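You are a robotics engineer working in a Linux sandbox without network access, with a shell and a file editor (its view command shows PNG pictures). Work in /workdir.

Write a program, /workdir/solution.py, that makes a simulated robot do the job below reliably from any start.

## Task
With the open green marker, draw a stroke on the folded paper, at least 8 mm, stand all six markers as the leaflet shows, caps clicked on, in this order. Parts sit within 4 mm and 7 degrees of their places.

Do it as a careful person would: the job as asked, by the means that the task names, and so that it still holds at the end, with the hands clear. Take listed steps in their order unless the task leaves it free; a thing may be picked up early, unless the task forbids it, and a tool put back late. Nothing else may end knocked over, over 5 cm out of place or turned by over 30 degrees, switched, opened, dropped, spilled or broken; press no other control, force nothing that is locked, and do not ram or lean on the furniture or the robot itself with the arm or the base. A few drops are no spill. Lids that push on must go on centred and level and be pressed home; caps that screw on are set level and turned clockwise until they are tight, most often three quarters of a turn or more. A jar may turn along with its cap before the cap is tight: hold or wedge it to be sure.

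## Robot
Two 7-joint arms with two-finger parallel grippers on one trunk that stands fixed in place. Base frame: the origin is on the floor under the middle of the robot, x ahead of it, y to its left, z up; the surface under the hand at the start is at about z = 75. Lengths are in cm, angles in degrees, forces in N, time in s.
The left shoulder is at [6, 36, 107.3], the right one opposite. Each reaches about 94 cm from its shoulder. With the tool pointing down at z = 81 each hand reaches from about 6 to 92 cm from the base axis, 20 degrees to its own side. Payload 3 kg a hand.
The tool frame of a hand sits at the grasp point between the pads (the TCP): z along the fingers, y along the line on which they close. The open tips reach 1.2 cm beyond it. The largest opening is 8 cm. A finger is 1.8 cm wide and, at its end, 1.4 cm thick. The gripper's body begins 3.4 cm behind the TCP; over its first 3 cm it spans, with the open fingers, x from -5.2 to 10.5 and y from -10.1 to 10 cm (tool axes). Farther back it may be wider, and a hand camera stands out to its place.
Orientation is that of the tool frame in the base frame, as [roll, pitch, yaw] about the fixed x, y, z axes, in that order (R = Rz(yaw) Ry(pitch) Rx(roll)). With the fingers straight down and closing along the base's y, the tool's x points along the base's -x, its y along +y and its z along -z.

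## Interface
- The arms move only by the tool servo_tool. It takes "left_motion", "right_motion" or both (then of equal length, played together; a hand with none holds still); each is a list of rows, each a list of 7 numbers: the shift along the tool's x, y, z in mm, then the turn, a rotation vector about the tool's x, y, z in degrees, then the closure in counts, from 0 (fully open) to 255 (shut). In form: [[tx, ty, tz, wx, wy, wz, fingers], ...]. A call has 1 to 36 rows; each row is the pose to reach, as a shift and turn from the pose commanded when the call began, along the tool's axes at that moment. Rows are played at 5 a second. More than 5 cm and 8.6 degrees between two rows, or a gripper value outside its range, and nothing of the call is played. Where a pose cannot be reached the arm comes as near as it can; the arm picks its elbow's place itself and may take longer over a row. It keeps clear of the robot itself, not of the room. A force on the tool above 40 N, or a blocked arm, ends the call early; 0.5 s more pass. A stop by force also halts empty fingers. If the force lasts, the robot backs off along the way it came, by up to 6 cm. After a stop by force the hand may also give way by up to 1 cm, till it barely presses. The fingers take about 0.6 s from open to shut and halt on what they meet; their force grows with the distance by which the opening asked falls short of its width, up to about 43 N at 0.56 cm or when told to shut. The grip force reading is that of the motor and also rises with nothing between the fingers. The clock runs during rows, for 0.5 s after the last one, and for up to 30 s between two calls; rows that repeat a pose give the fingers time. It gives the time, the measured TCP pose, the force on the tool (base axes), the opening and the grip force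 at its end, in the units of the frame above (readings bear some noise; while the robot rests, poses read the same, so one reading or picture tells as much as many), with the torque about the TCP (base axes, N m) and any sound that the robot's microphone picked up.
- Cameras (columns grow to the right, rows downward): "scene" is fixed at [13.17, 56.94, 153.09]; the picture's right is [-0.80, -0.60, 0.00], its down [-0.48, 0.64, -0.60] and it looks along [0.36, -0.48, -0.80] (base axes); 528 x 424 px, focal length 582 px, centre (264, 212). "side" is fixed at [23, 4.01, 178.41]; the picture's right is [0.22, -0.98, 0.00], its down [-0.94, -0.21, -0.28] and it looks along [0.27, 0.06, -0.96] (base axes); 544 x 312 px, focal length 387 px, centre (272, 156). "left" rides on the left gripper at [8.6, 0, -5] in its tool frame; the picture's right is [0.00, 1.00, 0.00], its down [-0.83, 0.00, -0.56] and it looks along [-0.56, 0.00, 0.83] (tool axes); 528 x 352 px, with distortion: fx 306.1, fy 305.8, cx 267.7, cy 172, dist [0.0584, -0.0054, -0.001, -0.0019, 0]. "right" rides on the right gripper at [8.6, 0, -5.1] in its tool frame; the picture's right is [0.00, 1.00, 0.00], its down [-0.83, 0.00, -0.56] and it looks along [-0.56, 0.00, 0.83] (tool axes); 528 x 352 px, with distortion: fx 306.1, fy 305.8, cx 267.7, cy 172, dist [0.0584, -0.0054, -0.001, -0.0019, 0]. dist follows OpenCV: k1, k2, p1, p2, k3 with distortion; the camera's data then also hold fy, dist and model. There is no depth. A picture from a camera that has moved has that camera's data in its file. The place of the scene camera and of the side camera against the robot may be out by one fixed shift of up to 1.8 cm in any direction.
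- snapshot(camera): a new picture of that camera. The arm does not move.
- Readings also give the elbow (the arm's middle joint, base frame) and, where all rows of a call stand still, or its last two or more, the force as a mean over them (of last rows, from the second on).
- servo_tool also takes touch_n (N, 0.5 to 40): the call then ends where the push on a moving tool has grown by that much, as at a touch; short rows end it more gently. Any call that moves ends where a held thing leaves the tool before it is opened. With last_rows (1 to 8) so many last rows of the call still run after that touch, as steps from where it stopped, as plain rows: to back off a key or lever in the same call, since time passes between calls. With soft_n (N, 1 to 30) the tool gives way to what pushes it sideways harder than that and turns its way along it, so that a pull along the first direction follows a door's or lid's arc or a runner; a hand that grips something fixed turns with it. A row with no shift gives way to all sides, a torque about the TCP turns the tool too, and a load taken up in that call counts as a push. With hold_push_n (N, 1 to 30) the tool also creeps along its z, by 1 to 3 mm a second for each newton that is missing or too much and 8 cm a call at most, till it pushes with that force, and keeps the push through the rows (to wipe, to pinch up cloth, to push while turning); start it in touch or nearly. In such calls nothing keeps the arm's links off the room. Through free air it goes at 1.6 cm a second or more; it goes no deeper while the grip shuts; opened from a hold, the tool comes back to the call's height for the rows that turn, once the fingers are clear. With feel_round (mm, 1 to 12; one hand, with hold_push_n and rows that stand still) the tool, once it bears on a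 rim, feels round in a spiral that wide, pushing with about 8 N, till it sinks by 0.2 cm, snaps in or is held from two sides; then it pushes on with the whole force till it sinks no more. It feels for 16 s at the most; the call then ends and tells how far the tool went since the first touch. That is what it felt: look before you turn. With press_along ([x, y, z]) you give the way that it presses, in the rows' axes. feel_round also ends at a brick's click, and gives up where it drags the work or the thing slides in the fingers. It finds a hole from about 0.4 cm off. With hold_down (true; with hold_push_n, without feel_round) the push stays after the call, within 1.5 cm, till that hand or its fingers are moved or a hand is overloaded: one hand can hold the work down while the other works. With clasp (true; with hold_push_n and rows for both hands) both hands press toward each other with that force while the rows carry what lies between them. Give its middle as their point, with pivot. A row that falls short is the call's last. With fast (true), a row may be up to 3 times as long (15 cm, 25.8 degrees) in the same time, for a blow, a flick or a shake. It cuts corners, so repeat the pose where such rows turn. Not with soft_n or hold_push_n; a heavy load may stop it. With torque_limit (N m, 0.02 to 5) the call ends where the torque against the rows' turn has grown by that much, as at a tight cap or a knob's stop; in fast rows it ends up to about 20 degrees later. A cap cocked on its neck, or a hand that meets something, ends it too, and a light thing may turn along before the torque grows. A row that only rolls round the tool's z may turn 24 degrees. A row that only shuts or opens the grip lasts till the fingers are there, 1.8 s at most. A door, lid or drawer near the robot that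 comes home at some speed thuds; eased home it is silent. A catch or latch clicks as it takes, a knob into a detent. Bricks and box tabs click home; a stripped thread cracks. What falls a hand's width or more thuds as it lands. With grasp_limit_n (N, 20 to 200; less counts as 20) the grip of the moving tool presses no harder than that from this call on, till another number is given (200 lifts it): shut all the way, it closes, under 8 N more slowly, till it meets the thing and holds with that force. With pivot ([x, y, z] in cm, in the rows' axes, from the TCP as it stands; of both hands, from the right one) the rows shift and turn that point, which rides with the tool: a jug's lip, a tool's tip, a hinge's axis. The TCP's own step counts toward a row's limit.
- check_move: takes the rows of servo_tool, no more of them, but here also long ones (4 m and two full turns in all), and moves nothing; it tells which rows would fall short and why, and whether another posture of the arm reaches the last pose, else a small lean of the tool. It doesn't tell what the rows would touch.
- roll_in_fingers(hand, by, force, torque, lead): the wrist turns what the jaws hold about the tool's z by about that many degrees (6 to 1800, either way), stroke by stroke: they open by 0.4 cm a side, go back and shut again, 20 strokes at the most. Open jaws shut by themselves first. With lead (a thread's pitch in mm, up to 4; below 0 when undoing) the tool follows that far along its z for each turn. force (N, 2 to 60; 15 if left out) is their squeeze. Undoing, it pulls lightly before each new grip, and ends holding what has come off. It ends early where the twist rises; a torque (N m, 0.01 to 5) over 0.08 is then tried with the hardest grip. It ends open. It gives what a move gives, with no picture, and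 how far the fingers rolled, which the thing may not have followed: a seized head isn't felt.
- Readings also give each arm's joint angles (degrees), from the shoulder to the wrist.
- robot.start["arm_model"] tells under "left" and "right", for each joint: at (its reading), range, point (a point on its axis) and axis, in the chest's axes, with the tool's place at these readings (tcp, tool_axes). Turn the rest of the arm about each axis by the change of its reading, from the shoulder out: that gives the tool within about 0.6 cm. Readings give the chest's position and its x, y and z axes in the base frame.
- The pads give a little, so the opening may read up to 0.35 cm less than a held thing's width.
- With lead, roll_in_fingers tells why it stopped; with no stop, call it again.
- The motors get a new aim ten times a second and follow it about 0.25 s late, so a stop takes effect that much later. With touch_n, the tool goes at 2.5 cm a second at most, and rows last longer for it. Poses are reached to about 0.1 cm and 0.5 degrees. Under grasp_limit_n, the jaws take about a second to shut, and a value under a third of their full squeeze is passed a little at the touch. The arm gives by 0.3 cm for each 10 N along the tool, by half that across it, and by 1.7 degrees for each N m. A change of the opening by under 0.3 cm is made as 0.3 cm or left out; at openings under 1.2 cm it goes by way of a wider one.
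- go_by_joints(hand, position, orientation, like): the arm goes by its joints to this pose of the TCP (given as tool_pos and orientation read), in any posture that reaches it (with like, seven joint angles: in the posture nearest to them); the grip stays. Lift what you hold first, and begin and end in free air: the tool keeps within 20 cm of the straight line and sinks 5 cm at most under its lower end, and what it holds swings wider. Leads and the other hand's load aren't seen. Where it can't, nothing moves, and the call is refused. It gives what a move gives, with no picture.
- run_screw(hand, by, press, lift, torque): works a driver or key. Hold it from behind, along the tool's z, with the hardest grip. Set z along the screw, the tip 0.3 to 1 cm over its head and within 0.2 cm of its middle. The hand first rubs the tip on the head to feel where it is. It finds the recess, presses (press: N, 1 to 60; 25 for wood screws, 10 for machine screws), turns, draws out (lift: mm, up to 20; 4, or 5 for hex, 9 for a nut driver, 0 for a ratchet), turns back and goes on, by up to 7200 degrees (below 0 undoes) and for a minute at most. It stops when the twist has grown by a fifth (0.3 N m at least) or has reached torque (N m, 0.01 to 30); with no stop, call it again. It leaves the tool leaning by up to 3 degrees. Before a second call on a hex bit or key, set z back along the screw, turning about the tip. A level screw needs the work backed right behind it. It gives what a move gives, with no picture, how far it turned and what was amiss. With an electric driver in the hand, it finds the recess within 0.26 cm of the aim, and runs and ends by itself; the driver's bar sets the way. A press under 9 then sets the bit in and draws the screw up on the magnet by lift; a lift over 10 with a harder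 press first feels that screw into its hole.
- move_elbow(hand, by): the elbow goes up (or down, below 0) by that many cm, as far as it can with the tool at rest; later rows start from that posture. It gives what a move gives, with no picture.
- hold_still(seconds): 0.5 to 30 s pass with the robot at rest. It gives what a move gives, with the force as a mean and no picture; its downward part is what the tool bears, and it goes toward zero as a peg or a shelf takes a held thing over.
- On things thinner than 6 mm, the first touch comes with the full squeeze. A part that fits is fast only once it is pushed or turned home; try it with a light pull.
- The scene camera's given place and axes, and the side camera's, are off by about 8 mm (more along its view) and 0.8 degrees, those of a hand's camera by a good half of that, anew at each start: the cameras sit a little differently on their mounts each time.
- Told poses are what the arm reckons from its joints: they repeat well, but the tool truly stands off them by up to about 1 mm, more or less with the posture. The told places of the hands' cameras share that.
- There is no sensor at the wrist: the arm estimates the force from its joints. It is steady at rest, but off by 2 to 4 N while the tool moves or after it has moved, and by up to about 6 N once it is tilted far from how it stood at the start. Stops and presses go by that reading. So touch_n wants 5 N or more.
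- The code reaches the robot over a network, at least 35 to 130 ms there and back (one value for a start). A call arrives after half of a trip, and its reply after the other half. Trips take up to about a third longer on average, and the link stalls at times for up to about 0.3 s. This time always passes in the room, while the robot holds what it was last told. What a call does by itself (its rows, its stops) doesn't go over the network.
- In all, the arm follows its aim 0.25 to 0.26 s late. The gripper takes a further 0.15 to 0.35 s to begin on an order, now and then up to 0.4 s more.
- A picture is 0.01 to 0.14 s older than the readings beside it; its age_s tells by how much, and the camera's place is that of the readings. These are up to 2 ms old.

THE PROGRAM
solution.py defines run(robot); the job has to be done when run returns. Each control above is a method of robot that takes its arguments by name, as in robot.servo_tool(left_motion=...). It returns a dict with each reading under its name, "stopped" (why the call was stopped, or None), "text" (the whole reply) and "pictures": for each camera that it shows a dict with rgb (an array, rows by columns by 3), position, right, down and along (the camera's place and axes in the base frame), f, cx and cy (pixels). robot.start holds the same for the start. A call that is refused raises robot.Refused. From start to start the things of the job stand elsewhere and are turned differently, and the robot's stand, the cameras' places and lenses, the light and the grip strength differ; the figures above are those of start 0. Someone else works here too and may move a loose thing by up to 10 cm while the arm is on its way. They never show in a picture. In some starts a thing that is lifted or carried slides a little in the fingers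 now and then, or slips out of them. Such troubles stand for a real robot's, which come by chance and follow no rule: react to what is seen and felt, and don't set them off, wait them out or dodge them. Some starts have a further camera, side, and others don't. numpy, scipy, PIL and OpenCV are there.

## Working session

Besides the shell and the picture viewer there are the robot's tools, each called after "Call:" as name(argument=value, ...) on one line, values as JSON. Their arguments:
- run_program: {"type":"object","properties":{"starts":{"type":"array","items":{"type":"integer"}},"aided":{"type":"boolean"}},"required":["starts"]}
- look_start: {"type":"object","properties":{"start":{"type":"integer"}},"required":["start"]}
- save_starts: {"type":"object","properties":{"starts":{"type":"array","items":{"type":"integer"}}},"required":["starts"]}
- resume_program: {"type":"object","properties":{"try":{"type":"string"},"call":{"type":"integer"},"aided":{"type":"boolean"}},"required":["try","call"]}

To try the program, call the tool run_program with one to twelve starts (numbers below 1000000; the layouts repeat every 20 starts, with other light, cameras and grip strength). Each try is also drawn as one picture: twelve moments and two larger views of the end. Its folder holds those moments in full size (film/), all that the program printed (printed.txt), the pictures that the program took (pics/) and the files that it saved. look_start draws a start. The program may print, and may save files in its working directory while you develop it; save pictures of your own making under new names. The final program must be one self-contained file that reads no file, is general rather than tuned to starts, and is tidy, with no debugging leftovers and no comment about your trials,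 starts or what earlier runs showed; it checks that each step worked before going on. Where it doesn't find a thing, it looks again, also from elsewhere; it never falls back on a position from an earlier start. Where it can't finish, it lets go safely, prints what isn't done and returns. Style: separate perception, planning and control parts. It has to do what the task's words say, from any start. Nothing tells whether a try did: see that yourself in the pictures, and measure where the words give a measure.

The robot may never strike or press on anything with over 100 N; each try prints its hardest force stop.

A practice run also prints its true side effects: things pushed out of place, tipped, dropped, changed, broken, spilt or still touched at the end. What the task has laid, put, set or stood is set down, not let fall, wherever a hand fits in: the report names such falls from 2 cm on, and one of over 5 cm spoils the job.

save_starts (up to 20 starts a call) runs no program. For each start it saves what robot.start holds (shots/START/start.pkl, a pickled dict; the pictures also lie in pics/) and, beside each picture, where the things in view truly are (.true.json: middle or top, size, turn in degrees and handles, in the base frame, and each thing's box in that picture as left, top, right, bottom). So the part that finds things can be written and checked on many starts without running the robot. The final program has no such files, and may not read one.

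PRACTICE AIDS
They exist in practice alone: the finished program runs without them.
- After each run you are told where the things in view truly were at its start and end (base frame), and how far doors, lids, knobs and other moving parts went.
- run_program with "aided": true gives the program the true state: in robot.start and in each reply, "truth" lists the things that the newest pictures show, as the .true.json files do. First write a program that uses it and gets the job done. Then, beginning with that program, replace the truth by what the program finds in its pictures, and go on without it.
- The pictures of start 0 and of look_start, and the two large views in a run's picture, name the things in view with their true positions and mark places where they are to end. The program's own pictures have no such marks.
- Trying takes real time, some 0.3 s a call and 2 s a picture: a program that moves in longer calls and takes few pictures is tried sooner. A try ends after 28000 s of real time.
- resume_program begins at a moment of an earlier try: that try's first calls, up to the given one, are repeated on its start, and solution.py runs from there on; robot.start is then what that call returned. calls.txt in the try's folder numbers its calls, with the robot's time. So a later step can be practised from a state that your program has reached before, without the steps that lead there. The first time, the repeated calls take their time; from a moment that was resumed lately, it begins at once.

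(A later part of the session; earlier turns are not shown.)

View /tmp/a.png

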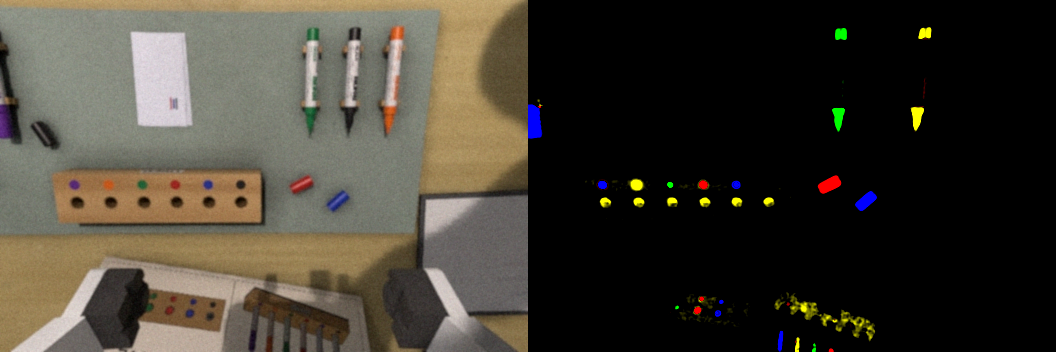

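```bash
cd /workdir && ls -la . src dev runs && cat src/10_common.py src/20_see.py
```

```text
.:
total 60
drwxr-xr-x  8 agent agent  4096 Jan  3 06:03 .
drwxr-xr-x 22 root  root   4096 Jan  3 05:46 ..
drwxr-xr-x  2 agent agent  4096 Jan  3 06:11 dev
drwxr-xr-x  2 agent agent  4096 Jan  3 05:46 pics
drwxr-xr-x 10 agent agent  4096 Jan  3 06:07 runs
drwxr-xr-x 22 agent agent  4096 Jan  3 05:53 shots
-rw-r--r--  1 agent agent 24490 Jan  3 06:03 solution.py
drwxr-xr-x  2 agent agent  4096 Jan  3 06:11 src
drwxr-xr-x  3 agent agent  4096 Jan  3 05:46 start0
-rw-r--r--  1 agent agent   820 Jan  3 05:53 tt.py

dev:
total 52
drwxr-xr-x 2 agent agent 4096 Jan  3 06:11 .
drwxr-xr-x 8 agent agent 4096 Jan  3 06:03 ..
-rw-r--r-- 1 agent agent 2100 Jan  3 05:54 base.py
-rw-r--r-- 1 agent agent 3243 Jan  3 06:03 collect.py
-rw-r--r-- 1 agent agent 1726 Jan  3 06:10 cols.py
-rw-r--r-- 1 agent agent  910 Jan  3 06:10 crops.py
-rw-r--r-- 1 agent agent 1143 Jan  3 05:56 feas.py
-rw-r--r-- 1 agent agent 1628 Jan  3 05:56 kin.py
-rw-r--r-- 1 agent agent 1372 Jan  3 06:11 lib.py
-rw-r--r-- 1 agent agent  678 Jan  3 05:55 mont.py
-rw-r--r-- 1 agent agent  913 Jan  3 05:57 ortho.py
-rw-r--r-- 1 agent agent  652 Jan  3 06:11 t0.py
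-rw-r--r-- 1 agent agent  417 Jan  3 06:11 t1.py

runs:
total 40
drwxr-xr-x 10 agent agent 4096 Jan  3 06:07 .
drwxr-xr-x  8 agent agent 4096 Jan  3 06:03 ..
drwxr-xr-x  4 agent agent 4096 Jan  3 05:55 002_start0
drwxr-xr-x  4 agent agent 4096 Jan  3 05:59 003_start0
drwxr-xr-x  4 agent agent 4096 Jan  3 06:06 004_start11
drwxr-xr-x  4 agent agent 4096 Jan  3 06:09 005_start14
drwxr-xr-x  4 agent agent 4096 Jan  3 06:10 005_start16
drwxr-xr-x  4 agent agent 4096 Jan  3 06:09 005_start18
drwxr-xr-x  4 agent agent 4096 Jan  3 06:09 005_start5
drwxr-xr-x  4 agent agent 4096 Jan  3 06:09 005_start9

src:
total 48
drwxr-xr-x 2 agent agent  4096 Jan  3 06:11 .
drwxr-xr-x 8 agent agent  4096 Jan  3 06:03 ..
-rw-r--r-- 1 agent agent  5892 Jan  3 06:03 10_common.py
-rw-r--r-- 1 agent agent 12910 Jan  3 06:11 20_see.py
-rw-r--r-- 1 agent agent 11801 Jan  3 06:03 30_plan.py
-rw-r--r-- 1 agent agent  3554 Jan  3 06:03 40_control.py
"""Draws a stroke with the green marker, stands the six markers behind their dots and caps them.

Lengths are in cm, angles in degrees, forces in N. A pose is a 4 x 4 matrix in the base frame.
The parts are: geometry and sizes, perception, planning, control, and the job itself.
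"""
import itertools
import warnings
from dataclasses import dataclass, field, replace

import cv2
import numpy as np
from scipy.ndimage import gaussian_filter1d, uniform_filter1d
from scipy.optimize import least_squares
from scipy.spatial.transform import Rotation

# ======================================================================================
# Geometry and sizes
# ======================================================================================

HANDS = ("left", "right")
SIDE = {"left": 1.0, "right": -1.0}
OTHER = {"left": "right", "right": "left"}
COLOURS = ("black", "blue", "red", "green", "orange", "purple")
UP = np.array([0.0, 0.0, 1.0])

STAND_HALF = np.array([3.5, 14.0, 2.1])
HOLE_PITCH = 4.5
HOLE_OFFSET = 0.6
HOLE_DEPTH = 3.4
DOT_OFFSET = -2.0
DOT_RADIUS = 0.7
CAP_SEAT = 11.1
LENGTH = {"open": 13.8, "capped": 14.5, "cap": 3.4}
RADIUS = {"open": 0.8, "capped": 0.85, "cap": 0.85}
FINGER_REACH = 1.1
FULL_OPENING = 8.0


def unit(v):
    v = np.asarray(v, float)
    return v / np.maximum(np.linalg.norm(v, axis=-1, keepdims=True), 1e-9)


def norm(v):
    return float(np.linalg.norm(v))


def angle_between(a, b):
    return float(np.degrees(np.arccos(np.clip(unit(a) @ unit(b), -1, 1))))


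def heading(v):
    return float(np.degrees(np.arctan2(v[1], v[0])))


def turn(axis, degrees):
    return Rotation.from_rotvec(unit(axis) * degrees, degrees=True).as_matrix()


def level(yaw):
    """The level unit vector with that heading."""
    return np.array([np.cos(np.radians(yaw)), np.sin(np.radians(yaw)), 0.0])


def swing(a, b):
    """The smallest rotation that takes direction a to direction b."""
    return turn(np.cross(a, b), angle_between(a, b))


def axes_along(axis):
    """A rotation whose third column is the given direction."""
    side = unit(np.cross(axis, np.eye(3)[np.argmin(np.abs(axis))]))
    return np.column_stack([side, np.cross(axis, side), axis])


def pose_of(position, rotation=None):
    pose = np.eye(4)
    pose[:3, 3] = position
    if rotation is not None:
        pose[:3, :3] = rotation
    return pose


def inverse(pose):
    return pose_of(-pose[:3, :3].T @ pose[:3, 3], pose[:3, :3].T)


def apply(pose, points):
    return np.asarray(points, float) @ pose[:3, :3].T + pose[:3, 3]


def shifted(pose, by):
    return pose_of(pose[:3, 3] + by, pose[:3, :3])


def tool_rotation(yaw, tilt=0.0):
    """Fingers down with the camera looking toward yaw; tilt swings the fingers that way too."""
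    return turn(UP, yaw) @ turn([0, 1, 0], -tilt) @ np.diag([-1.0, 1.0, -1.0])


@dataclass(frozen=True, eq=False)
class Part:
    """A marker or a cap. Its axis runs from the end that goes down to the end that stays up."""
    kind: str
    colour: str
    centre: np.ndarray
    axis: np.ndarray

    @property
    def name(self):
        return self.colour + (" cap" if self.kind == "cap" else " marker")

    @property
    def length(self):
        return LENGTH[self.kind]

    @property
    def radius(self):
        return RADIUS[self.kind]

    @property
    def foot(self):
        return self.at(0.0)

    @property
    def top(self):
        return self.at(self.length)

    @property
    def lowest(self):
        rise = abs(self.axis[2])
        return self.centre[2] - rise * self.length / 2 - self.radius * np.sqrt(max(0, 1 - rise ** 2))

    def at(self, distance):
        """The point on the axis at that distance from the foot."""
        return self.centre + np.multiply.outer(distance - self.length / 2, self.axis)

    def moved(self, pose):
        return replace(self, centre=apply(pose, self.centre), axis=pose[:3, :3] @ self.axis)


@dataclass(frozen=True, eq=False)
class Stand:
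    """The pose lies in the middle of the top face; its x points from the dots to the holes."""
    pose: np.ndarray
    order: tuple

    def spot(self, colour, offset):
        return apply(self.pose, [offset, (2.5 - self.order.index(colour)) * HOLE_PITCH, 0.0])

    def dot(self, colour):
        return self.spot(colour, DOT_OFFSET)

    def hole(self, colour):
        return self.spot(colour, HOLE_OFFSET)

    @property
    def yaw(self):
        return heading(self.pose[:3, 0])

    @property
    def floor(self):
        return self.pose[2, 3] - 2 * STAND_HALF[2]


@dataclass(frozen=True, eq=False)
class Solid:
    """A box with rounded edges."""
    pose: np.ndarray
    half: np.ndarray
    radius: float = 0.0

    def distance(self, points):
        out = np.abs((points - self.pose[:3, 3]) @ self.pose[:3, :3]) - self.half
        inside = np.minimum(np.maximum(np.maximum(out[..., 0], out[..., 1]), out[..., 2]), 0)
        out = np.maximum(out, 0)
        return np.sqrt(np.einsum("...i,...i", out, out)) + inside - self.radius


def rod(a, b, radius):
    return Solid(pose_of((a + b) / 2, axes_along(unit(b - a))), np.array([0, 0, norm(b - a) / 2]), radius)


@dataclass
class World:
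    """What is known of the work place."""
    floor: float = 76.0
    stand: Stand = None
    leaflet: Solid = None
    paper: np.ndarray = None
    cradles: list = field(default_factory=list)
    parts: dict = field(default_factory=dict)

    def solids(self, without=()):
        found = [rod(p.at(0.5), p.at(p.length - 0.5), p.radius)
                 for p in self.parts.values() if p.name not in without]
        if self.stand is not None:
            found.append(Solid(shifted(self.stand.pose, -UP * STAND_HALF[2]), STAND_HALF))
        if self.leaflet is not None:
            found.append(self.leaflet)
        return found + self.cradles


class Setback(Exception):
    """A step did not work and has to be begun again."""
# ======================================================================================
# Perception
# ======================================================================================

# Colours as (log red/green, log blue/green), and the share of that at which a pixel begins to count.
CHROMA = {"blue": ((-0.45, 1.03), 0.25), "red": ((1.3, -0.08), 0.25), "green": ((-1.2, -0.47), 0.23),
          "orange": ((0.65, -1.0), 0.46), "purple": ((0.57, 1.05), 0.2)}
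WOOD = np.array([0.18, -0.36])


def ramp(value, low, high):
    return np.clip((value - low) / (high - low), 0, 1)


def chroma_of(rgb):
    logs = np.log(rgb + 3)
    return logs[..., [0, 2]] - logs[..., 1:2]


@dataclass
class Camera:
    """A hand camera: its told place on the tool, the error of that place, and its colour cast."""
    mount: np.ndarray
    fix: np.ndarray = field(default_factory=lambda: np.eye(4))
    cast: np.ndarray = field(default_factory=lambda: np.zeros(2))

    def tool_for_view(self, target, distance, yaw, slant):
        """The tool pose that looks at the target toward yaw, slanted from straight down."""
        along = self.mount[:3, 2]
        rotation = tool_rotation(yaw, slant - np.degrees(np.arctan2(-along[0], along[2])))
        return pose_of(target - rotation @ (distance * along + self.mount[:3, 3]), rotation)


def told_pose(data):
    axes = np.column_stack([data["right"], data["down"], data["along"]])
    return pose_of(data["position"], Rotation.from_matrix(axes).as_matrix())


def hand_outline(tool, opening):
    """The fingers and the palm, as far as they hide things from a camera."""
    found = [Solid(tool @ pose_of([0, 0, -7.8]), np.array([2.2, 10.3, 4.2]), 0.15)]
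    for side in (-1, 1):
        found.append(Solid(tool @ pose_of([0, side * (opening / 2 + 0.8), 0.1]), np.array([0.9, 0.7, 1.0]), 0.14))
        found.append(Solid(tool @ pose_of([0, side * (opening / 2 + 1.8), -2.3]), np.array([1.1, 0.9, 1.4]), 0.14))
    return found


class Picture:
    def __init__(self, data, camera, opening):
        self.camera = camera
        self.told = told_pose(data)
        self.opening = opening
        self.rgb = np.asarray(data["rgb"], np.float32)
        self.focal = np.array([data["f"], data.get("fy", data["f"])])
        self.middle = np.array([data["cx"], data["cy"]])
        self.lens = np.array(data.get("dist", np.zeros(5)), float)

    @property
    def pose(self):
        return self.told @ self.camera.fix

    @property
    def eye(self):
        return self.pose[:3, 3]

    @property
    def tool(self):
        return self.told @ inverse(self.camera.mount)

    def project(self, points, pose=None):
        local = apply(inverse(self.pose if pose is None else pose), points)
        flat = np.clip(local[..., :2] / np.maximum(local[..., 2:], 1e-3), -2, 2)
        x, y = flat[..., 0], flat[..., 1]
        k1, k2, p1, p2, k3 = self.lens
        r2 = x * x + y * y
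        gain = 1 + r2 * (k1 + r2 * (k2 + r2 * k3))
        bent = np.stack([x * gain + 2 * p1 * x * y + p2 * (r2 + 2 * x * x),
                         y * gain + p1 * (r2 + 2 * y * y) + 2 * p2 * x * y], -1)
        return bent * self.focal + self.middle

    def on_level(self, pixels, height):
        matrix = np.array([[self.focal[0], 0, self.middle[0]], [0, self.focal[1], self.middle[1]], [0, 0, 1]])
        flat = cv2.undistortPoints(np.array(pixels, float).reshape(-1, 1, 2), matrix, self.lens)[:, 0]
        rays = np.column_stack([flat, np.ones(len(flat))]) @ self.pose[:3, :3].T
        return self.eye + rays * (height - self.eye[2]) / np.minimum(rays[:, 2:], -1e-3)

    def scale(self, point):
        """Pixels to a cm at that point."""
        return self.focal[0] / max(2.0, (point - self.eye) @ self.pose[:3, 2])

    def read(self, pixels):
        flat = np.asarray(pixels, np.float32).reshape(len(pixels), -1, 2)
        found = cv2.remap(self.rgb, flat, None, cv2.INTER_LINEAR, borderMode=cv2.BORDER_REPLICATE)
        return found.reshape(np.shape(pixels)[:-1] + (3,))

    def shows(self, points, solids=(), border=4):
        pixels = self.project(points)
        inside = ((pixels > border) & (pixels < np.array(self.rgb.shape[1::-1]) - border)).all(-1)
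        return inside & in_sight(self.eye, points, hand_outline(self.tool, self.opening) + list(solids))

    def likeness(self, rgb, colour):
        """From 0 to 1: how much these pixel values look like a colour other than black."""
        ideal, onset = CHROMA[colour]
        chroma = chroma_of(rgb) - self.camera.cast
        along = chroma @ unit(ideal)
        off = np.abs(chroma @ unit([-ideal[1], ideal[0]])) / np.maximum(along, 0.05)
        return ramp(along / norm(ideal), onset, onset + 0.18) * ramp(off, 0.55, 0.38)


def in_sight(eye, points, solids):
    """Which points no solid hides from the eye."""
    free = np.ones(np.shape(points)[:-1], bool)
    for solid in solids:
        origin = (eye - solid.pose[:3, 3]) @ solid.pose[:3, :3]
        way = (points - eye) @ solid.pose[:3, :3] + 1e-9
        half = solid.half + solid.radius
        a, b = (-half - origin) / way, (half - origin) / way
        enter, leave = np.minimum(a, b).max(-1), np.maximum(a, b).min(-1)
        free &= (enter > leave) | (enter > 1) | (leave < 0)
    return free


def find_edges(picture, pixels, normals, colour, reach):
    """Where a coloured area ends along each outward normal: offsets in pixels, and their weights."""
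    steps = np.arange(-2 * int(reach + 6), 2 * int(reach + 6) + 1) / 2
    line = pixels[:, None] + steps[:, None] * normals[:, None]
    across = (normals[:, ::-1] * [1, -1])[:, None]
    rgb = np.mean([picture.read(line + k * across) for k in (-1.2, 0, 1.2)], axis=0)
    slope = np.linalg.norm(gaussian_filter1d(rgb, 2.0, axis=1, order=1), axis=-1)
    calm = uniform_filter1d(rgb, 5, axis=1)
    inner, outer = np.roll(calm, 5, axis=1), np.roll(calm, -5, axis=1)
    if colour == "black":
        dark, light = inner.mean(-1) + 3, outer.mean(-1) + 3
        usual = np.percentile(dark[:, np.abs(steps + 2) <= 2], 60)
        sign = ramp(light / dark, 1.12, 1.7) * ramp(dark / usual, 1.9, 1.3)
    else:
        sign = np.clip(picture.likeness(inner, colour) - picture.likeness(outer, colour), 0, 1)
    before, after = np.roll(slope, 1, axis=1), np.roll(slope, -1, axis=1)
    peak = (slope >= before) & (slope > after) & (np.abs(steps) <= reach)
    worth = peak * sign * np.sqrt(np.minimum(1, 6 * slope / (calm.mean(-1) + 6)))
    best = np.arange(len(pixels)), np.argmax(worth * np.exp(-0.7 * (steps / reach) ** 2), axis=1)
    nudge = 0.25 * (after[best] - before[best]) / np.maximum(2 * slope[best] - before[best] - after[best], 1e-6)
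    weights = np.where(worth[best] > 0.2, worth[best], 0)
    return np.where(weights > 0, steps[best[1]] + nudge, 0), weights


def blobs(mask, least=6):
    """The middles and areas of the connected patches of a mask."""
    _, _, stats, middles = cv2.connectedComponentsWithStats(mask.astype(np.uint8))
    keep = 1 + np.flatnonzero(stats[1:, cv2.CC_STAT_AREA] >= least)
    return middles[keep], stats[keep, cv2.CC_STAT_AREA]


def circle(count):
    return np.array([level(a) for a in np.arange(count) * 360 / count])


# ---- The stand, and the cameras' true places ----

def spot_stand(picture, height):
    """A first place of the stand, from a row of coloured dots on wood with holes on one side."""
    soft = cv2.GaussianBlur(picture.rgb, (0, 0), 0.8)
    names, spots = [], []
    for colour in CHROMA:
        for pixel, area in zip(*blobs(picture.likeness(soft, colour) > 0.6)):
            spot = picture.on_level(pixel, height)[0]
            rim = picture.project(spot + DOT_RADIUS * circle(12)).astype(np.float32)
            round_it = np.median(chroma_of(picture.read(picture.project(spot + 1.2 * circle(12)))), axis=0)
            if 0.4 < area / max(cv2.contourArea(rim), 1) < 1.9 and norm(round_it - picture.camera.cast - WOOD) < 0.27:
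                names.append(colour)
                spots.append(spot)
    spots, best = np.array(spots), {}
    for a, b in itertools.combinations(spots, 2):
        count = round(norm(b - a) / HOLE_PITCH)
        if count in (4, 5) and abs(norm(b - a) / count / HOLE_PITCH - 1) < 0.1:
            gaps = np.linalg.norm(spots - (a + np.arange(count + 1)[:, None, None] * (b - a) / count), axis=-1)
            row = {names[gap.argmin()]: k for k, gap in enumerate(gaps) if gap.min() < 0.7}
            if len(row) > len(best):
                best, first, pitch = row, a, (b - a) / count
    if len(best) < len(CHROMA):
        return None
    options = []
    for black in set(range(max(best.values()) - 5, 6)) - set(best.values()):
        slots = {**best, "black": black}
        for sense in (-1, 1):
            pose = pose_of(first + pitch * np.mean(list(slots.values())), turn(UP, heading(sense * pitch) + 90))
            options.append(Stand(pose, tuple(sorted(slots, key=slots.get)[::sense])))
    return max(options, key=lambda stand: wood_share(picture, stand))


def wood_share(picture, stand):
    """How much of the supposed top face looks like the wood between the dots."""
    def look(rows):
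        spots = apply(stand.pose, [[x, y, 0] for x in rows for y in (-13, -9, -4.5, 0, 4.5, 9, 13)])
        return picture.read(picture.project(spots))
    wood = np.median(look([DOT_OFFSET]), axis=0)
    alike = np.linalg.norm(chroma_of(look([DOT_OFFSET, 0.5, 2.8])) - chroma_of(wood), axis=1) < 0.12
    dark = [stand.hole(c) for c in stand.order] + [stand.dot("black")] * 3
    ring = picture.read(picture.project(np.array(dark)[:, None] + 1.5 * circle(12)))
    sunk = picture.read(picture.project(dark)).mean(-1) < 0.7 * np.percentile(ring.mean(-1), 30, axis=1)
    return alike.mean() + sunk.mean()


def sight_dots(picture, stand, solids=(), slack=0.5):
    """The pixel in the middle of each dot that shows whole, within `slack` of where it is expected."""
    found, drift, ring = {}, [], circle(32)
    ticks = np.arange(-slack - DOT_RADIUS, slack + DOT_RADIUS, 0.1)
    patch = np.array([[x, y, 0] for x in ticks for y in ticks])
    for colour in list(CHROMA) + ["black"]:
        spot = stand.dot(colour)
        if colour != "black":
            mass = picture.likeness(picture.read(picture.project(spot + patch)), colour)
            if not 80 < mass.sum() < 260:
                continue
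            spot = spot + mass @ patch / mass.sum()
        elif drift:
            spot = spot + np.median(drift, axis=0)
        if not picture.shows(spot + DOT_RADIUS * ring, solids).all():
            continue
        design = np.column_stack([ring[:, :2], np.ones(len(ring))])
        for reach in (0.4, 0.2, 0.12):
            pixels = picture.project(spot + DOT_RADIUS * ring)
            outward = (picture.project(spot + (DOT_RADIUS + 0.01) * ring) - pixels) / 0.01
            offsets, weights = find_edges(picture, pixels, unit(outward), colour, 1.5 + reach * picture.scale(spot))
            offsets, trust = offsets / np.linalg.norm(outward, axis=1), weights
            for _ in range(4):
                change = np.linalg.lstsq(design * trust[:, None], offsets * trust, rcond=None)[0]
                rest = offsets - design @ change
                trust = weights / (1 + (rest / 0.04) ** 2)
            spot = spot + [change[0], change[1], 0]
        if np.mean((weights > 0) & (np.abs(rest) < 0.07)) > 0.75 and abs(change[2]) < 0.1:
            found[colour] = picture.project(spot)
            drift.append(spot - stand.dot(colour))
    return found


def nudged(stand, change):
    return replace(stand, pose=pose_of(stand.pose[:3, 3] + change[:3], turn(UP, stand.yaw + change[3])))


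def small_pose(change):
    return pose_of(change[:3], Rotation.from_rotvec(change[3:], degrees=True).as_matrix())


def dot_errors(stand, picture, dots, pose=None):
    """How far the dots are seen from where they should be, in cm across the line of sight."""
    errors = picture.project([stand.dot(c) for c in dots], pose) - np.array(list(dots.values()))
    return errors.ravel() / picture.scale(stand.pose[:3, 3])


def calibrate(stand, sightings):
    """Fits a camera's true place and the stand to dots seen from many sides.

    Returns the camera's fix, the stand and the remaining error.
    """
    def errors(x):
        moved, fix = nudged(stand, x[:4]), small_pose(x[4:])
        return np.concatenate([dot_errors(moved, p, dots, p.told @ fix) for p, dots in sightings] + [0.08 * x[4:]])
    fit = least_squares(errors, np.zeros(10), loss="soft_l1", f_scale=0.1)
    return small_pose(fit.x[4:]), nudged(stand, fit.x[:4]), float(np.sqrt(np.mean(fit.fun[:-6] ** 2)))


def colour_cast(pictures, stand):
    spots = apply(stand.pose, [[x, y, 0] for x in (-2.6, -1.8, -1.0) for y in (-9, -4.5, 0, 4.5, 9)])
    seen = np.vstack([p.read(p.project(spots))[p.shows(spots)] for p in pictures])
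    return np.median(chroma_of(seen), axis=0) - WOOD
```

```bash
cd /workdir && cat src/30_plan.py src/40_control.py
```

```text
# ======================================================================================
# Planning
# ======================================================================================

FREE_AIR = 1.5


def box_points(low, high, step):
    """Points on the faces of a box."""
    ticks = [np.linspace(a, b, max(2, int(np.ceil((b - a) / step)) + 1)) for a, b in zip(low, high)]
    grid = np.stack(np.meshgrid(*ticks, indexing="ij"), -1).reshape(-1, 3)
    return grid[(np.isclose(grid, low) | np.isclose(grid, high)).any(1)]


def balls(points, radius):
    points = np.asarray(points, float)
    return np.column_stack([points, np.full(len(points), radius)])


PALM = np.vstack([
    balls(box_points([-1.8, -10.0, -11.5], [1.8, 10.0, -3.7], 1.7), 0.6),
    balls(box_points([-5.2, -1.8, -9.0], [-2.8, 1.8, -4.9], 1.8), 0.4),
    balls([[9.5, 0, -6.9]], 2.7),
    balls([[4.0, 0, -9.4], [6.2, 0, -8.6]], 1.3),
    balls([[0, 0, -14.5], [0, 0, -20.0], [0, 0, -25.0]], 5.6),
    balls([[0, 6.5, -14.0], [0, -6.5, -13.0]], 3.8)])
FINGER = np.vstack([
    balls(box_points([-0.9, 0.0, -0.9], [0.9, 1.4, FINGER_REACH], 1.0), 0.0),
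    balls([[x, y, z] for x in (-0.8, 0.8) for y, z in ((1.7, -1.9), (2.3, -2.9))], 0.3)])


def hand_balls(opening, held=None):
    """The hand, and what it holds, as balls in the tool frame."""
    finger = FINGER + [0, opening / 2, 0, 0]
    found = [PALM, finger, finger * [1, -1, 1, 1]]
    if held is not None:
        found.append(balls(held.at(np.linspace(0.6, held.length - 0.7, int(held.length))), held.radius))
    return np.vstack(found)


class Kinematics:
    """Forward and inverse kinematics of one arm, for many postures at once."""
    LEVER = 25.0

    def __init__(self, model, chest):
        self.rest = np.array(model["at"], float)
        self.low, self.high = np.array(model["range"], float).T
        self.points = apply(chest, model["point"])
        self.axes = unit(np.array(model["axis"]) @ chest[:3, :3].T)
        rotation = Rotation.from_matrix(np.array(model["tool_axes"]).T).as_matrix()
        self.tool = chest @ pose_of(model["tcp"], rotation)
        self.cross = np.array([np.cross(np.eye(3), a) for a in self.axes])

    def forward(self, q):
        """Tool poses, and a point on and the direction of each joint's axis."""
        by = np.radians(np.atleast_2d(q) - self.rest)[..., None, None]
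        turns = np.eye(3) + np.sin(by) * self.cross + (1 - np.cos(by)) * (self.cross @ self.cross)
        links = np.tile(np.eye(4), turns.shape[:2] + (1, 1))
        links[..., :3, :3] = turns
        links[..., :3, 3] = self.points - np.einsum("njab,jb->nja", turns, self.points)
        for j in range(1, 7):
            links[:, j] = links[:, j - 1] @ links[:, j]
        points = np.einsum("njab,jb->nja", links[..., :3, :3], self.points) + links[..., :3, 3]
        return links[:, 6] @ self.tool, points, np.einsum("njab,jb->nja", links[..., :3, :3], self.axes)

    def jacobian(self, q):
        tools, points, axes = self.forward(q)
        columns = np.concatenate([np.cross(axes, tools[:, None, :3, 3] - points), self.LEVER * axes], -1)
        return tools, columns.transpose(0, 2, 1)

    def solve(self, poses, q, rounds=15, relax=0, rows=6):
        """Damped least squares from q. In the first `relax` rounds the joints leave their limits."""
        q = np.array(np.atleast_2d(q), float)
        for k in range(rounds):
            tools, jac = self.jacobian(q)
            twist = Rotation.from_matrix(poses[..., :3, :3] @ tools[:, :3, :3].transpose(0, 2, 1))
            error = np.hstack([poses[..., :3, 3] - tools[:, :3, 3], self.LEVER * twist.as_rotvec()])
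            error, jac = error[:, :rows], jac[:, :rows]
            miss = np.linalg.norm(error, axis=1)
            if k >= relax and miss.max() < 0.02:
                break
            drift = -0.5 * ((2 * q - self.low - self.high) / (self.high - self.low)) ** 5 * (k < relax)
            wanted = error * (12 / np.maximum(miss, 12))[:, None] - np.einsum("nij,nj->ni", jac, drift)
            gram = jac @ jac.transpose(0, 2, 1) + np.eye(rows) * (0.2 + np.minimum(miss, 10))[:, None, None]
            step = np.einsum("nij,ni->nj", jac, np.linalg.solve(gram, wanted[..., None])[..., 0]) + drift
            q = np.clip(q + np.degrees(step), self.low + 4, self.high - 4)
        return q, miss < 0.06

    def strain(self, q):
        """How awkward postures are: near a joint's limit, near a singularity, or with a low elbow."""
        q = np.atleast_2d(q)
        room = np.minimum(q - self.low, self.high - q)
        weakest = np.linalg.svd(self.jacobian(q)[1], compute_uv=False)[:, -1]
        elbow = self.forward(q)[1][:, 3, 2] - self.points[0, 2]
        return (4 * (np.maximum(0, 1 - room / 25) ** 2).sum(1) + 6 * np.maximum(0, 1 - weakest / 7) ** 2
                + 2 * np.maximum(0, 1 - elbow / 14) ** 2 + (q[:, 2] / 100) ** 2 + (q[:, 0] / 140) ** 2)


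class Planner:
    """Finds clear postures and ways for the arms. `state` tells where they are and what they hold."""

    def __init__(self, start, world, state):
        chest = pose_of(start["chest position"], Rotation.from_matrix(np.array(start["chest axes"]).T).as_matrix())
        self.arms = {hand: Kinematics(start["arm_model"][hand], chest) for hand in HANDS}
        self.world = world
        self.state = state
        self.random = np.random.default_rng(0)

    def shape(self, hand):
        return hand_balls(self.state.opening(hand), self.state.held[hand])

    def arm_solids(self, hand):
        tools, points, _ = self.arms[hand].forward(self.state.joints(hand))
        tool, points = tools[0], points[0]
        found = [rod(points[0] - 30 * UP, points[0], 11), rod(points[0], points[3], 11), rod(points[3], points[4], 11),
                 rod(apply(tool, [0, 0, -26]), apply(tool, [0, 0, -14]), 7),
                 Solid(tool @ pose_of([0, 0, -8]), np.array([2, 10, 4]), 1.5),
                 Solid(tool @ pose_of([3, 0, -7]), np.array([8, 1.5, 2]), 1.5),
                 Solid(tool @ pose_of([0, 0, -1]), np.array([1, 2 + self.state.opening(hand) / 2, 2]), 1.5)]
        if self.state.held[hand] is not None:
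            held = self.state.held[hand].moved(tool)
            found.append(rod(held.foot, held.top, 2))
        return found

    def gap(self, centres, radii, solids, floor):
        """The least room round each set of balls."""
        least = (centres[..., 2] - radii - floor).min(-1)
        middle = centres.mean((0, 1))
        spread = (np.linalg.norm(centres - middle, axis=-1) + radii).max()
        for solid in solids:
            if solid.distance(middle) < spread + 4:
                least = np.minimum(least, (solid.distance(centres) - radii).min(-1))
        return least

    def hand_gap(self, poses, shape, without=(), floor=None, more=()):
        poses = np.reshape(poses, (-1, 4, 4))
        centres = shape[:, :3] @ poses[:, :3, :3].transpose(0, 2, 1) + poses[:, None, :3, 3]
        return self.gap(centres, shape[:, 3], self.world.solids(without) + list(more),
                        self.world.floor if floor is None else floor)

    def arm_gap(self, hand, q, more=()):
        tools, points, axes = self.arms[hand].forward(q)
        elbow, wrist = points[:, 3], points[:, 4]
        back = axes[:, 4] * np.sign(np.einsum("ni,ni->n", axes[:, 4], elbow - wrist))[:, None]
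        centres = np.stack([elbow, wrist + 28 * back, wrist + 19 * back, wrist]
                           + [wrist + k * back + s * axes[:, 5] for k in (0, 9) for s in (-7.5, 7.5)], 1)
        radii = np.array([12, 8, 9, 7, 6.5, 6.5, 6, 6])
        room = self.gap(centres, radii, self.world.solids() + list(more), self.world.floor)
        trunk = rod(self.arms[hand].points[0] - 30 * UP, self.arms[hand].points[0], 11)
        rim = np.array([[11, 0, -7, 1], [0, 10, -7, 1], [0, -10, -7, 1], [-5, 0, -7, 1], [0, 0, -29, 1]])
        own = trunk.distance(np.einsum("nij,kj->nki", tools[:, :3], rim)).min(1) - 2
        return np.minimum(room, np.minimum(own, trunk.distance(wrist) - 8))

    def room(self, hand, q, shape):
        other = self.arm_solids(OTHER[hand])
        return np.minimum(self.arm_gap(hand, q, other),
                          self.hand_gap(self.arms[hand].forward(q)[0], shape, more=other))

    def posture(self, hand, poses, near=None, more=()):
        """The best posture at the first pose from which the arm can go on through the others.

        Returns its cost and its joint angles, or None.
        """
        arm = self.arms[hand]
        near = self.state.joints(hand) if near is None else near
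        spread = self.random.uniform(-1, 1, (28, 7)) * [55, 30, 45, 20, 140, 50, 150]
        seeds = np.vstack([near, near + spread[:5] * 0.3, [15, 25, 0, 125, 0, 60, -45] + spread[5:]])
        first, good = arm.solve(poses[0], seeds, rounds=45, relax=28)
        first = q = first[good]
        cost = np.zeros(len(q))
        for pose in poses:
            if not len(q):
                return None
            before = q
            q, good = arm.solve(pose, q)
            good &= (self.arm_gap(hand, q, more) > 0.5) & (np.abs(q - before).max(1) < 60)
            cost = np.maximum(cost, arm.strain(q))
            first, q, cost = first[good], q[good], cost[good]
        if not len(q):
            return None
        cost = cost + np.linalg.norm((first - near) * [1, 1, 1, 1, 0.8, 0.8, 0.4], axis=1) / 200
        return float(cost.min()), first[np.argmin(cost)]

    def route(self, hand, goal):
        """Postures that lead to the goal by straight, clear joint moves; a load stays low."""
        arm, shape = self.arms[hand], self.shape(hand)
        ends = np.array([self.state.joints(hand), goal])
        a, b = arm.forward(ends)[0][:, :3, 3]
        need = min(FREE_AIR, self.room(hand, ends, shape).min()) - 0.4
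        stray = 12.0 if self.state.held[hand] is None else 4.0
        count = int(np.clip(np.abs(ends[1] - ends[0]).max() / 5 + norm(b - a) / 2.5, 6, 60))
        t = np.linspace(0, 1, count)[:, None]
        hump = np.minimum(1, 5 * np.minimum(t, 1 - t))
        for back, rise in ((0, 0), (0, 4), (7, 3), (0, 9), (8, 9), (0, 15), (10, 15), (-8, 12), (5, 24)):
            line = np.tile(np.eye(4), (count, 1, 1))
            line[:, :3, 3] = a + t * (b - a) + hump * [-back, 0, rise]
            path = arm.solve(line, ends[0] + t * (ends[1] - ends[0]), rows=3)[0]
            path[[0, -1]] = ends
            if self.room(hand, path, shape).min() >= need and np.abs(np.diff(path, axis=0)).max() < 35:
                return self.shorten(hand, path, shape, need, stray)
        return None

    def shorten(self, hand, path, shape, need, stray):
        arm = self.arms[hand]
        line = arm.forward(path)[0][:, :3, 3]
        stops, i = [], 0
        while i < len(path) - 1:
            j = len(path) - 1
            while j > i + 1:
                cut = np.linspace(path[i], path[j], j - i + 1)
                at = arm.forward(cut)[0][:, :3, 3]
                if (np.linalg.norm(at - line[i:j + 1], axis=1).max() < stray
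                        and at[:, 2].min() > min(at[0, 2], at[-1, 2]) - 3
                        and self.room(hand, cut, shape).min() >= need):
                    break
                j = i + max(1, int((j - i) * 0.7))
            stops.append(path[j])
            i = j
        return stops

    def headroom(self, pose, shape):
        """How far the hand has to rise from a pose to be in free air, or None if that way is blocked."""
        rises = np.arange(0.0, 22.0, 1.5)
        gaps = self.hand_gap([shifted(pose, r * UP) for r in rises], shape)
        free = np.flatnonzero(gaps >= FREE_AIR + 0.5)
        if not len(free) or gaps[:free[0] + 1].min() < min(0.3, gaps[0] - 0.1):
            return None
        return rises[free[0]]
# ======================================================================================
# Control
# ======================================================================================

class Arms:
    """Moves the arms and keeps their latest readings."""
    ROW_TIME = 0.2
    MOST_ROWS = 36

    def __init__(self, robot):
        self.robot = robot
        self.reading = robot.start
        self.closure = {hand: 0.0 for hand in HANDS}
        self.held = {hand: None for hand in HANDS}
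        self.clicks = 0

    def pose(self, hand):
        rotation = Rotation.from_euler("xyz", self.reading[hand + "_orientation"], degrees=True)
        return pose_of(self.reading[hand + "_tool_pos"], rotation.as_matrix())

    def joints(self, hand):
        return np.array(self.reading[hand + "_joint angles"], float)

    def opening(self, hand):
        return self.reading[hand + "_gripper_width"]

    def force(self, hand):
        return np.array(self.reading[hand + "_wrist_force"], float)

    def note(self, reply):
        """Takes in a reply and tells whether the call ran to its end."""
        self.reading = {**self.reading, **reply}
        self.clicks += "click" in reply["text"].lower()
        return reply["stopped"] is None

    def settle(self, seconds=0.5):
        self.note(self.robot.hold_still(seconds=seconds))

    def play(self, hand, steps, **limits):
        rows = [[float(v) for v in step] + [self.closure[hand]] for step in steps]
        return self.note(self.robot.servo_tool(**{hand + "_motion": rows}, **limits))

    def step(self, hand, change, speed, **limits):
        """Moves straight by a change of pose given in the tool frame, at a speed in cm/s."""
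        twist = Rotation.from_matrix(change[:3, :3]).as_rotvec(degrees=True)
        count = max(1, norm(change[:3, 3]) / (speed * self.ROW_TIME), norm(twist) / 6)
        calls = int(np.ceil(count / (self.MOST_ROWS - 2)))
        rows = int(np.ceil(count / calls))
        shift = change[:3, 3] / calls
        for _ in range(calls):
            whole = np.concatenate([10 * shift, twist / calls])
            if not self.play(hand, [whole * min(k, rows) / rows for k in range(1, rows + 3)], **limits):
                return False
            shift = turn(twist, norm(twist) / calls).T @ shift
        return True

    def move(self, hand, pose, speed=10.0, **limits):
        return self.step(hand, inverse(self.pose(hand)) @ pose, speed, **limits)

    def shift(self, hand, by, speed=10.0, **limits):
        return self.step(hand, pose_of(self.pose(hand)[:3, :3].T @ by), speed, **limits)

    def move_exactly(self, hand, pose, speed=6.0, **limits):
        for _ in range(4):
            if not self.move(hand, pose, speed, **limits):
                return False
            rest = inverse(self.pose(hand)) @ pose
            if norm(rest[:3, 3]) < 0.06 and np.degrees(Rotation.from_matrix(rest[:3, :3]).magnitude()) < 0.3:
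                break
        return True

    def swing_to(self, hand, pose, joints):
        with warnings.catch_warnings():
            warnings.simplefilter("ignore")
            angles = Rotation.from_matrix(pose[:3, :3]).as_euler("xyz", degrees=True)
        return self.note(self.robot.go_by_joints(hand=hand, position=pose[:3, 3].tolist(),
                                                 orientation=angles.tolist(), like=joints.tolist()))

    def set_opening(self, hand, opening):
        self.closure[hand] = float(np.clip(255 * (1 - opening / FULL_OPENING), 0, 255))
        self.play(hand, np.zeros((2, 6)))
```

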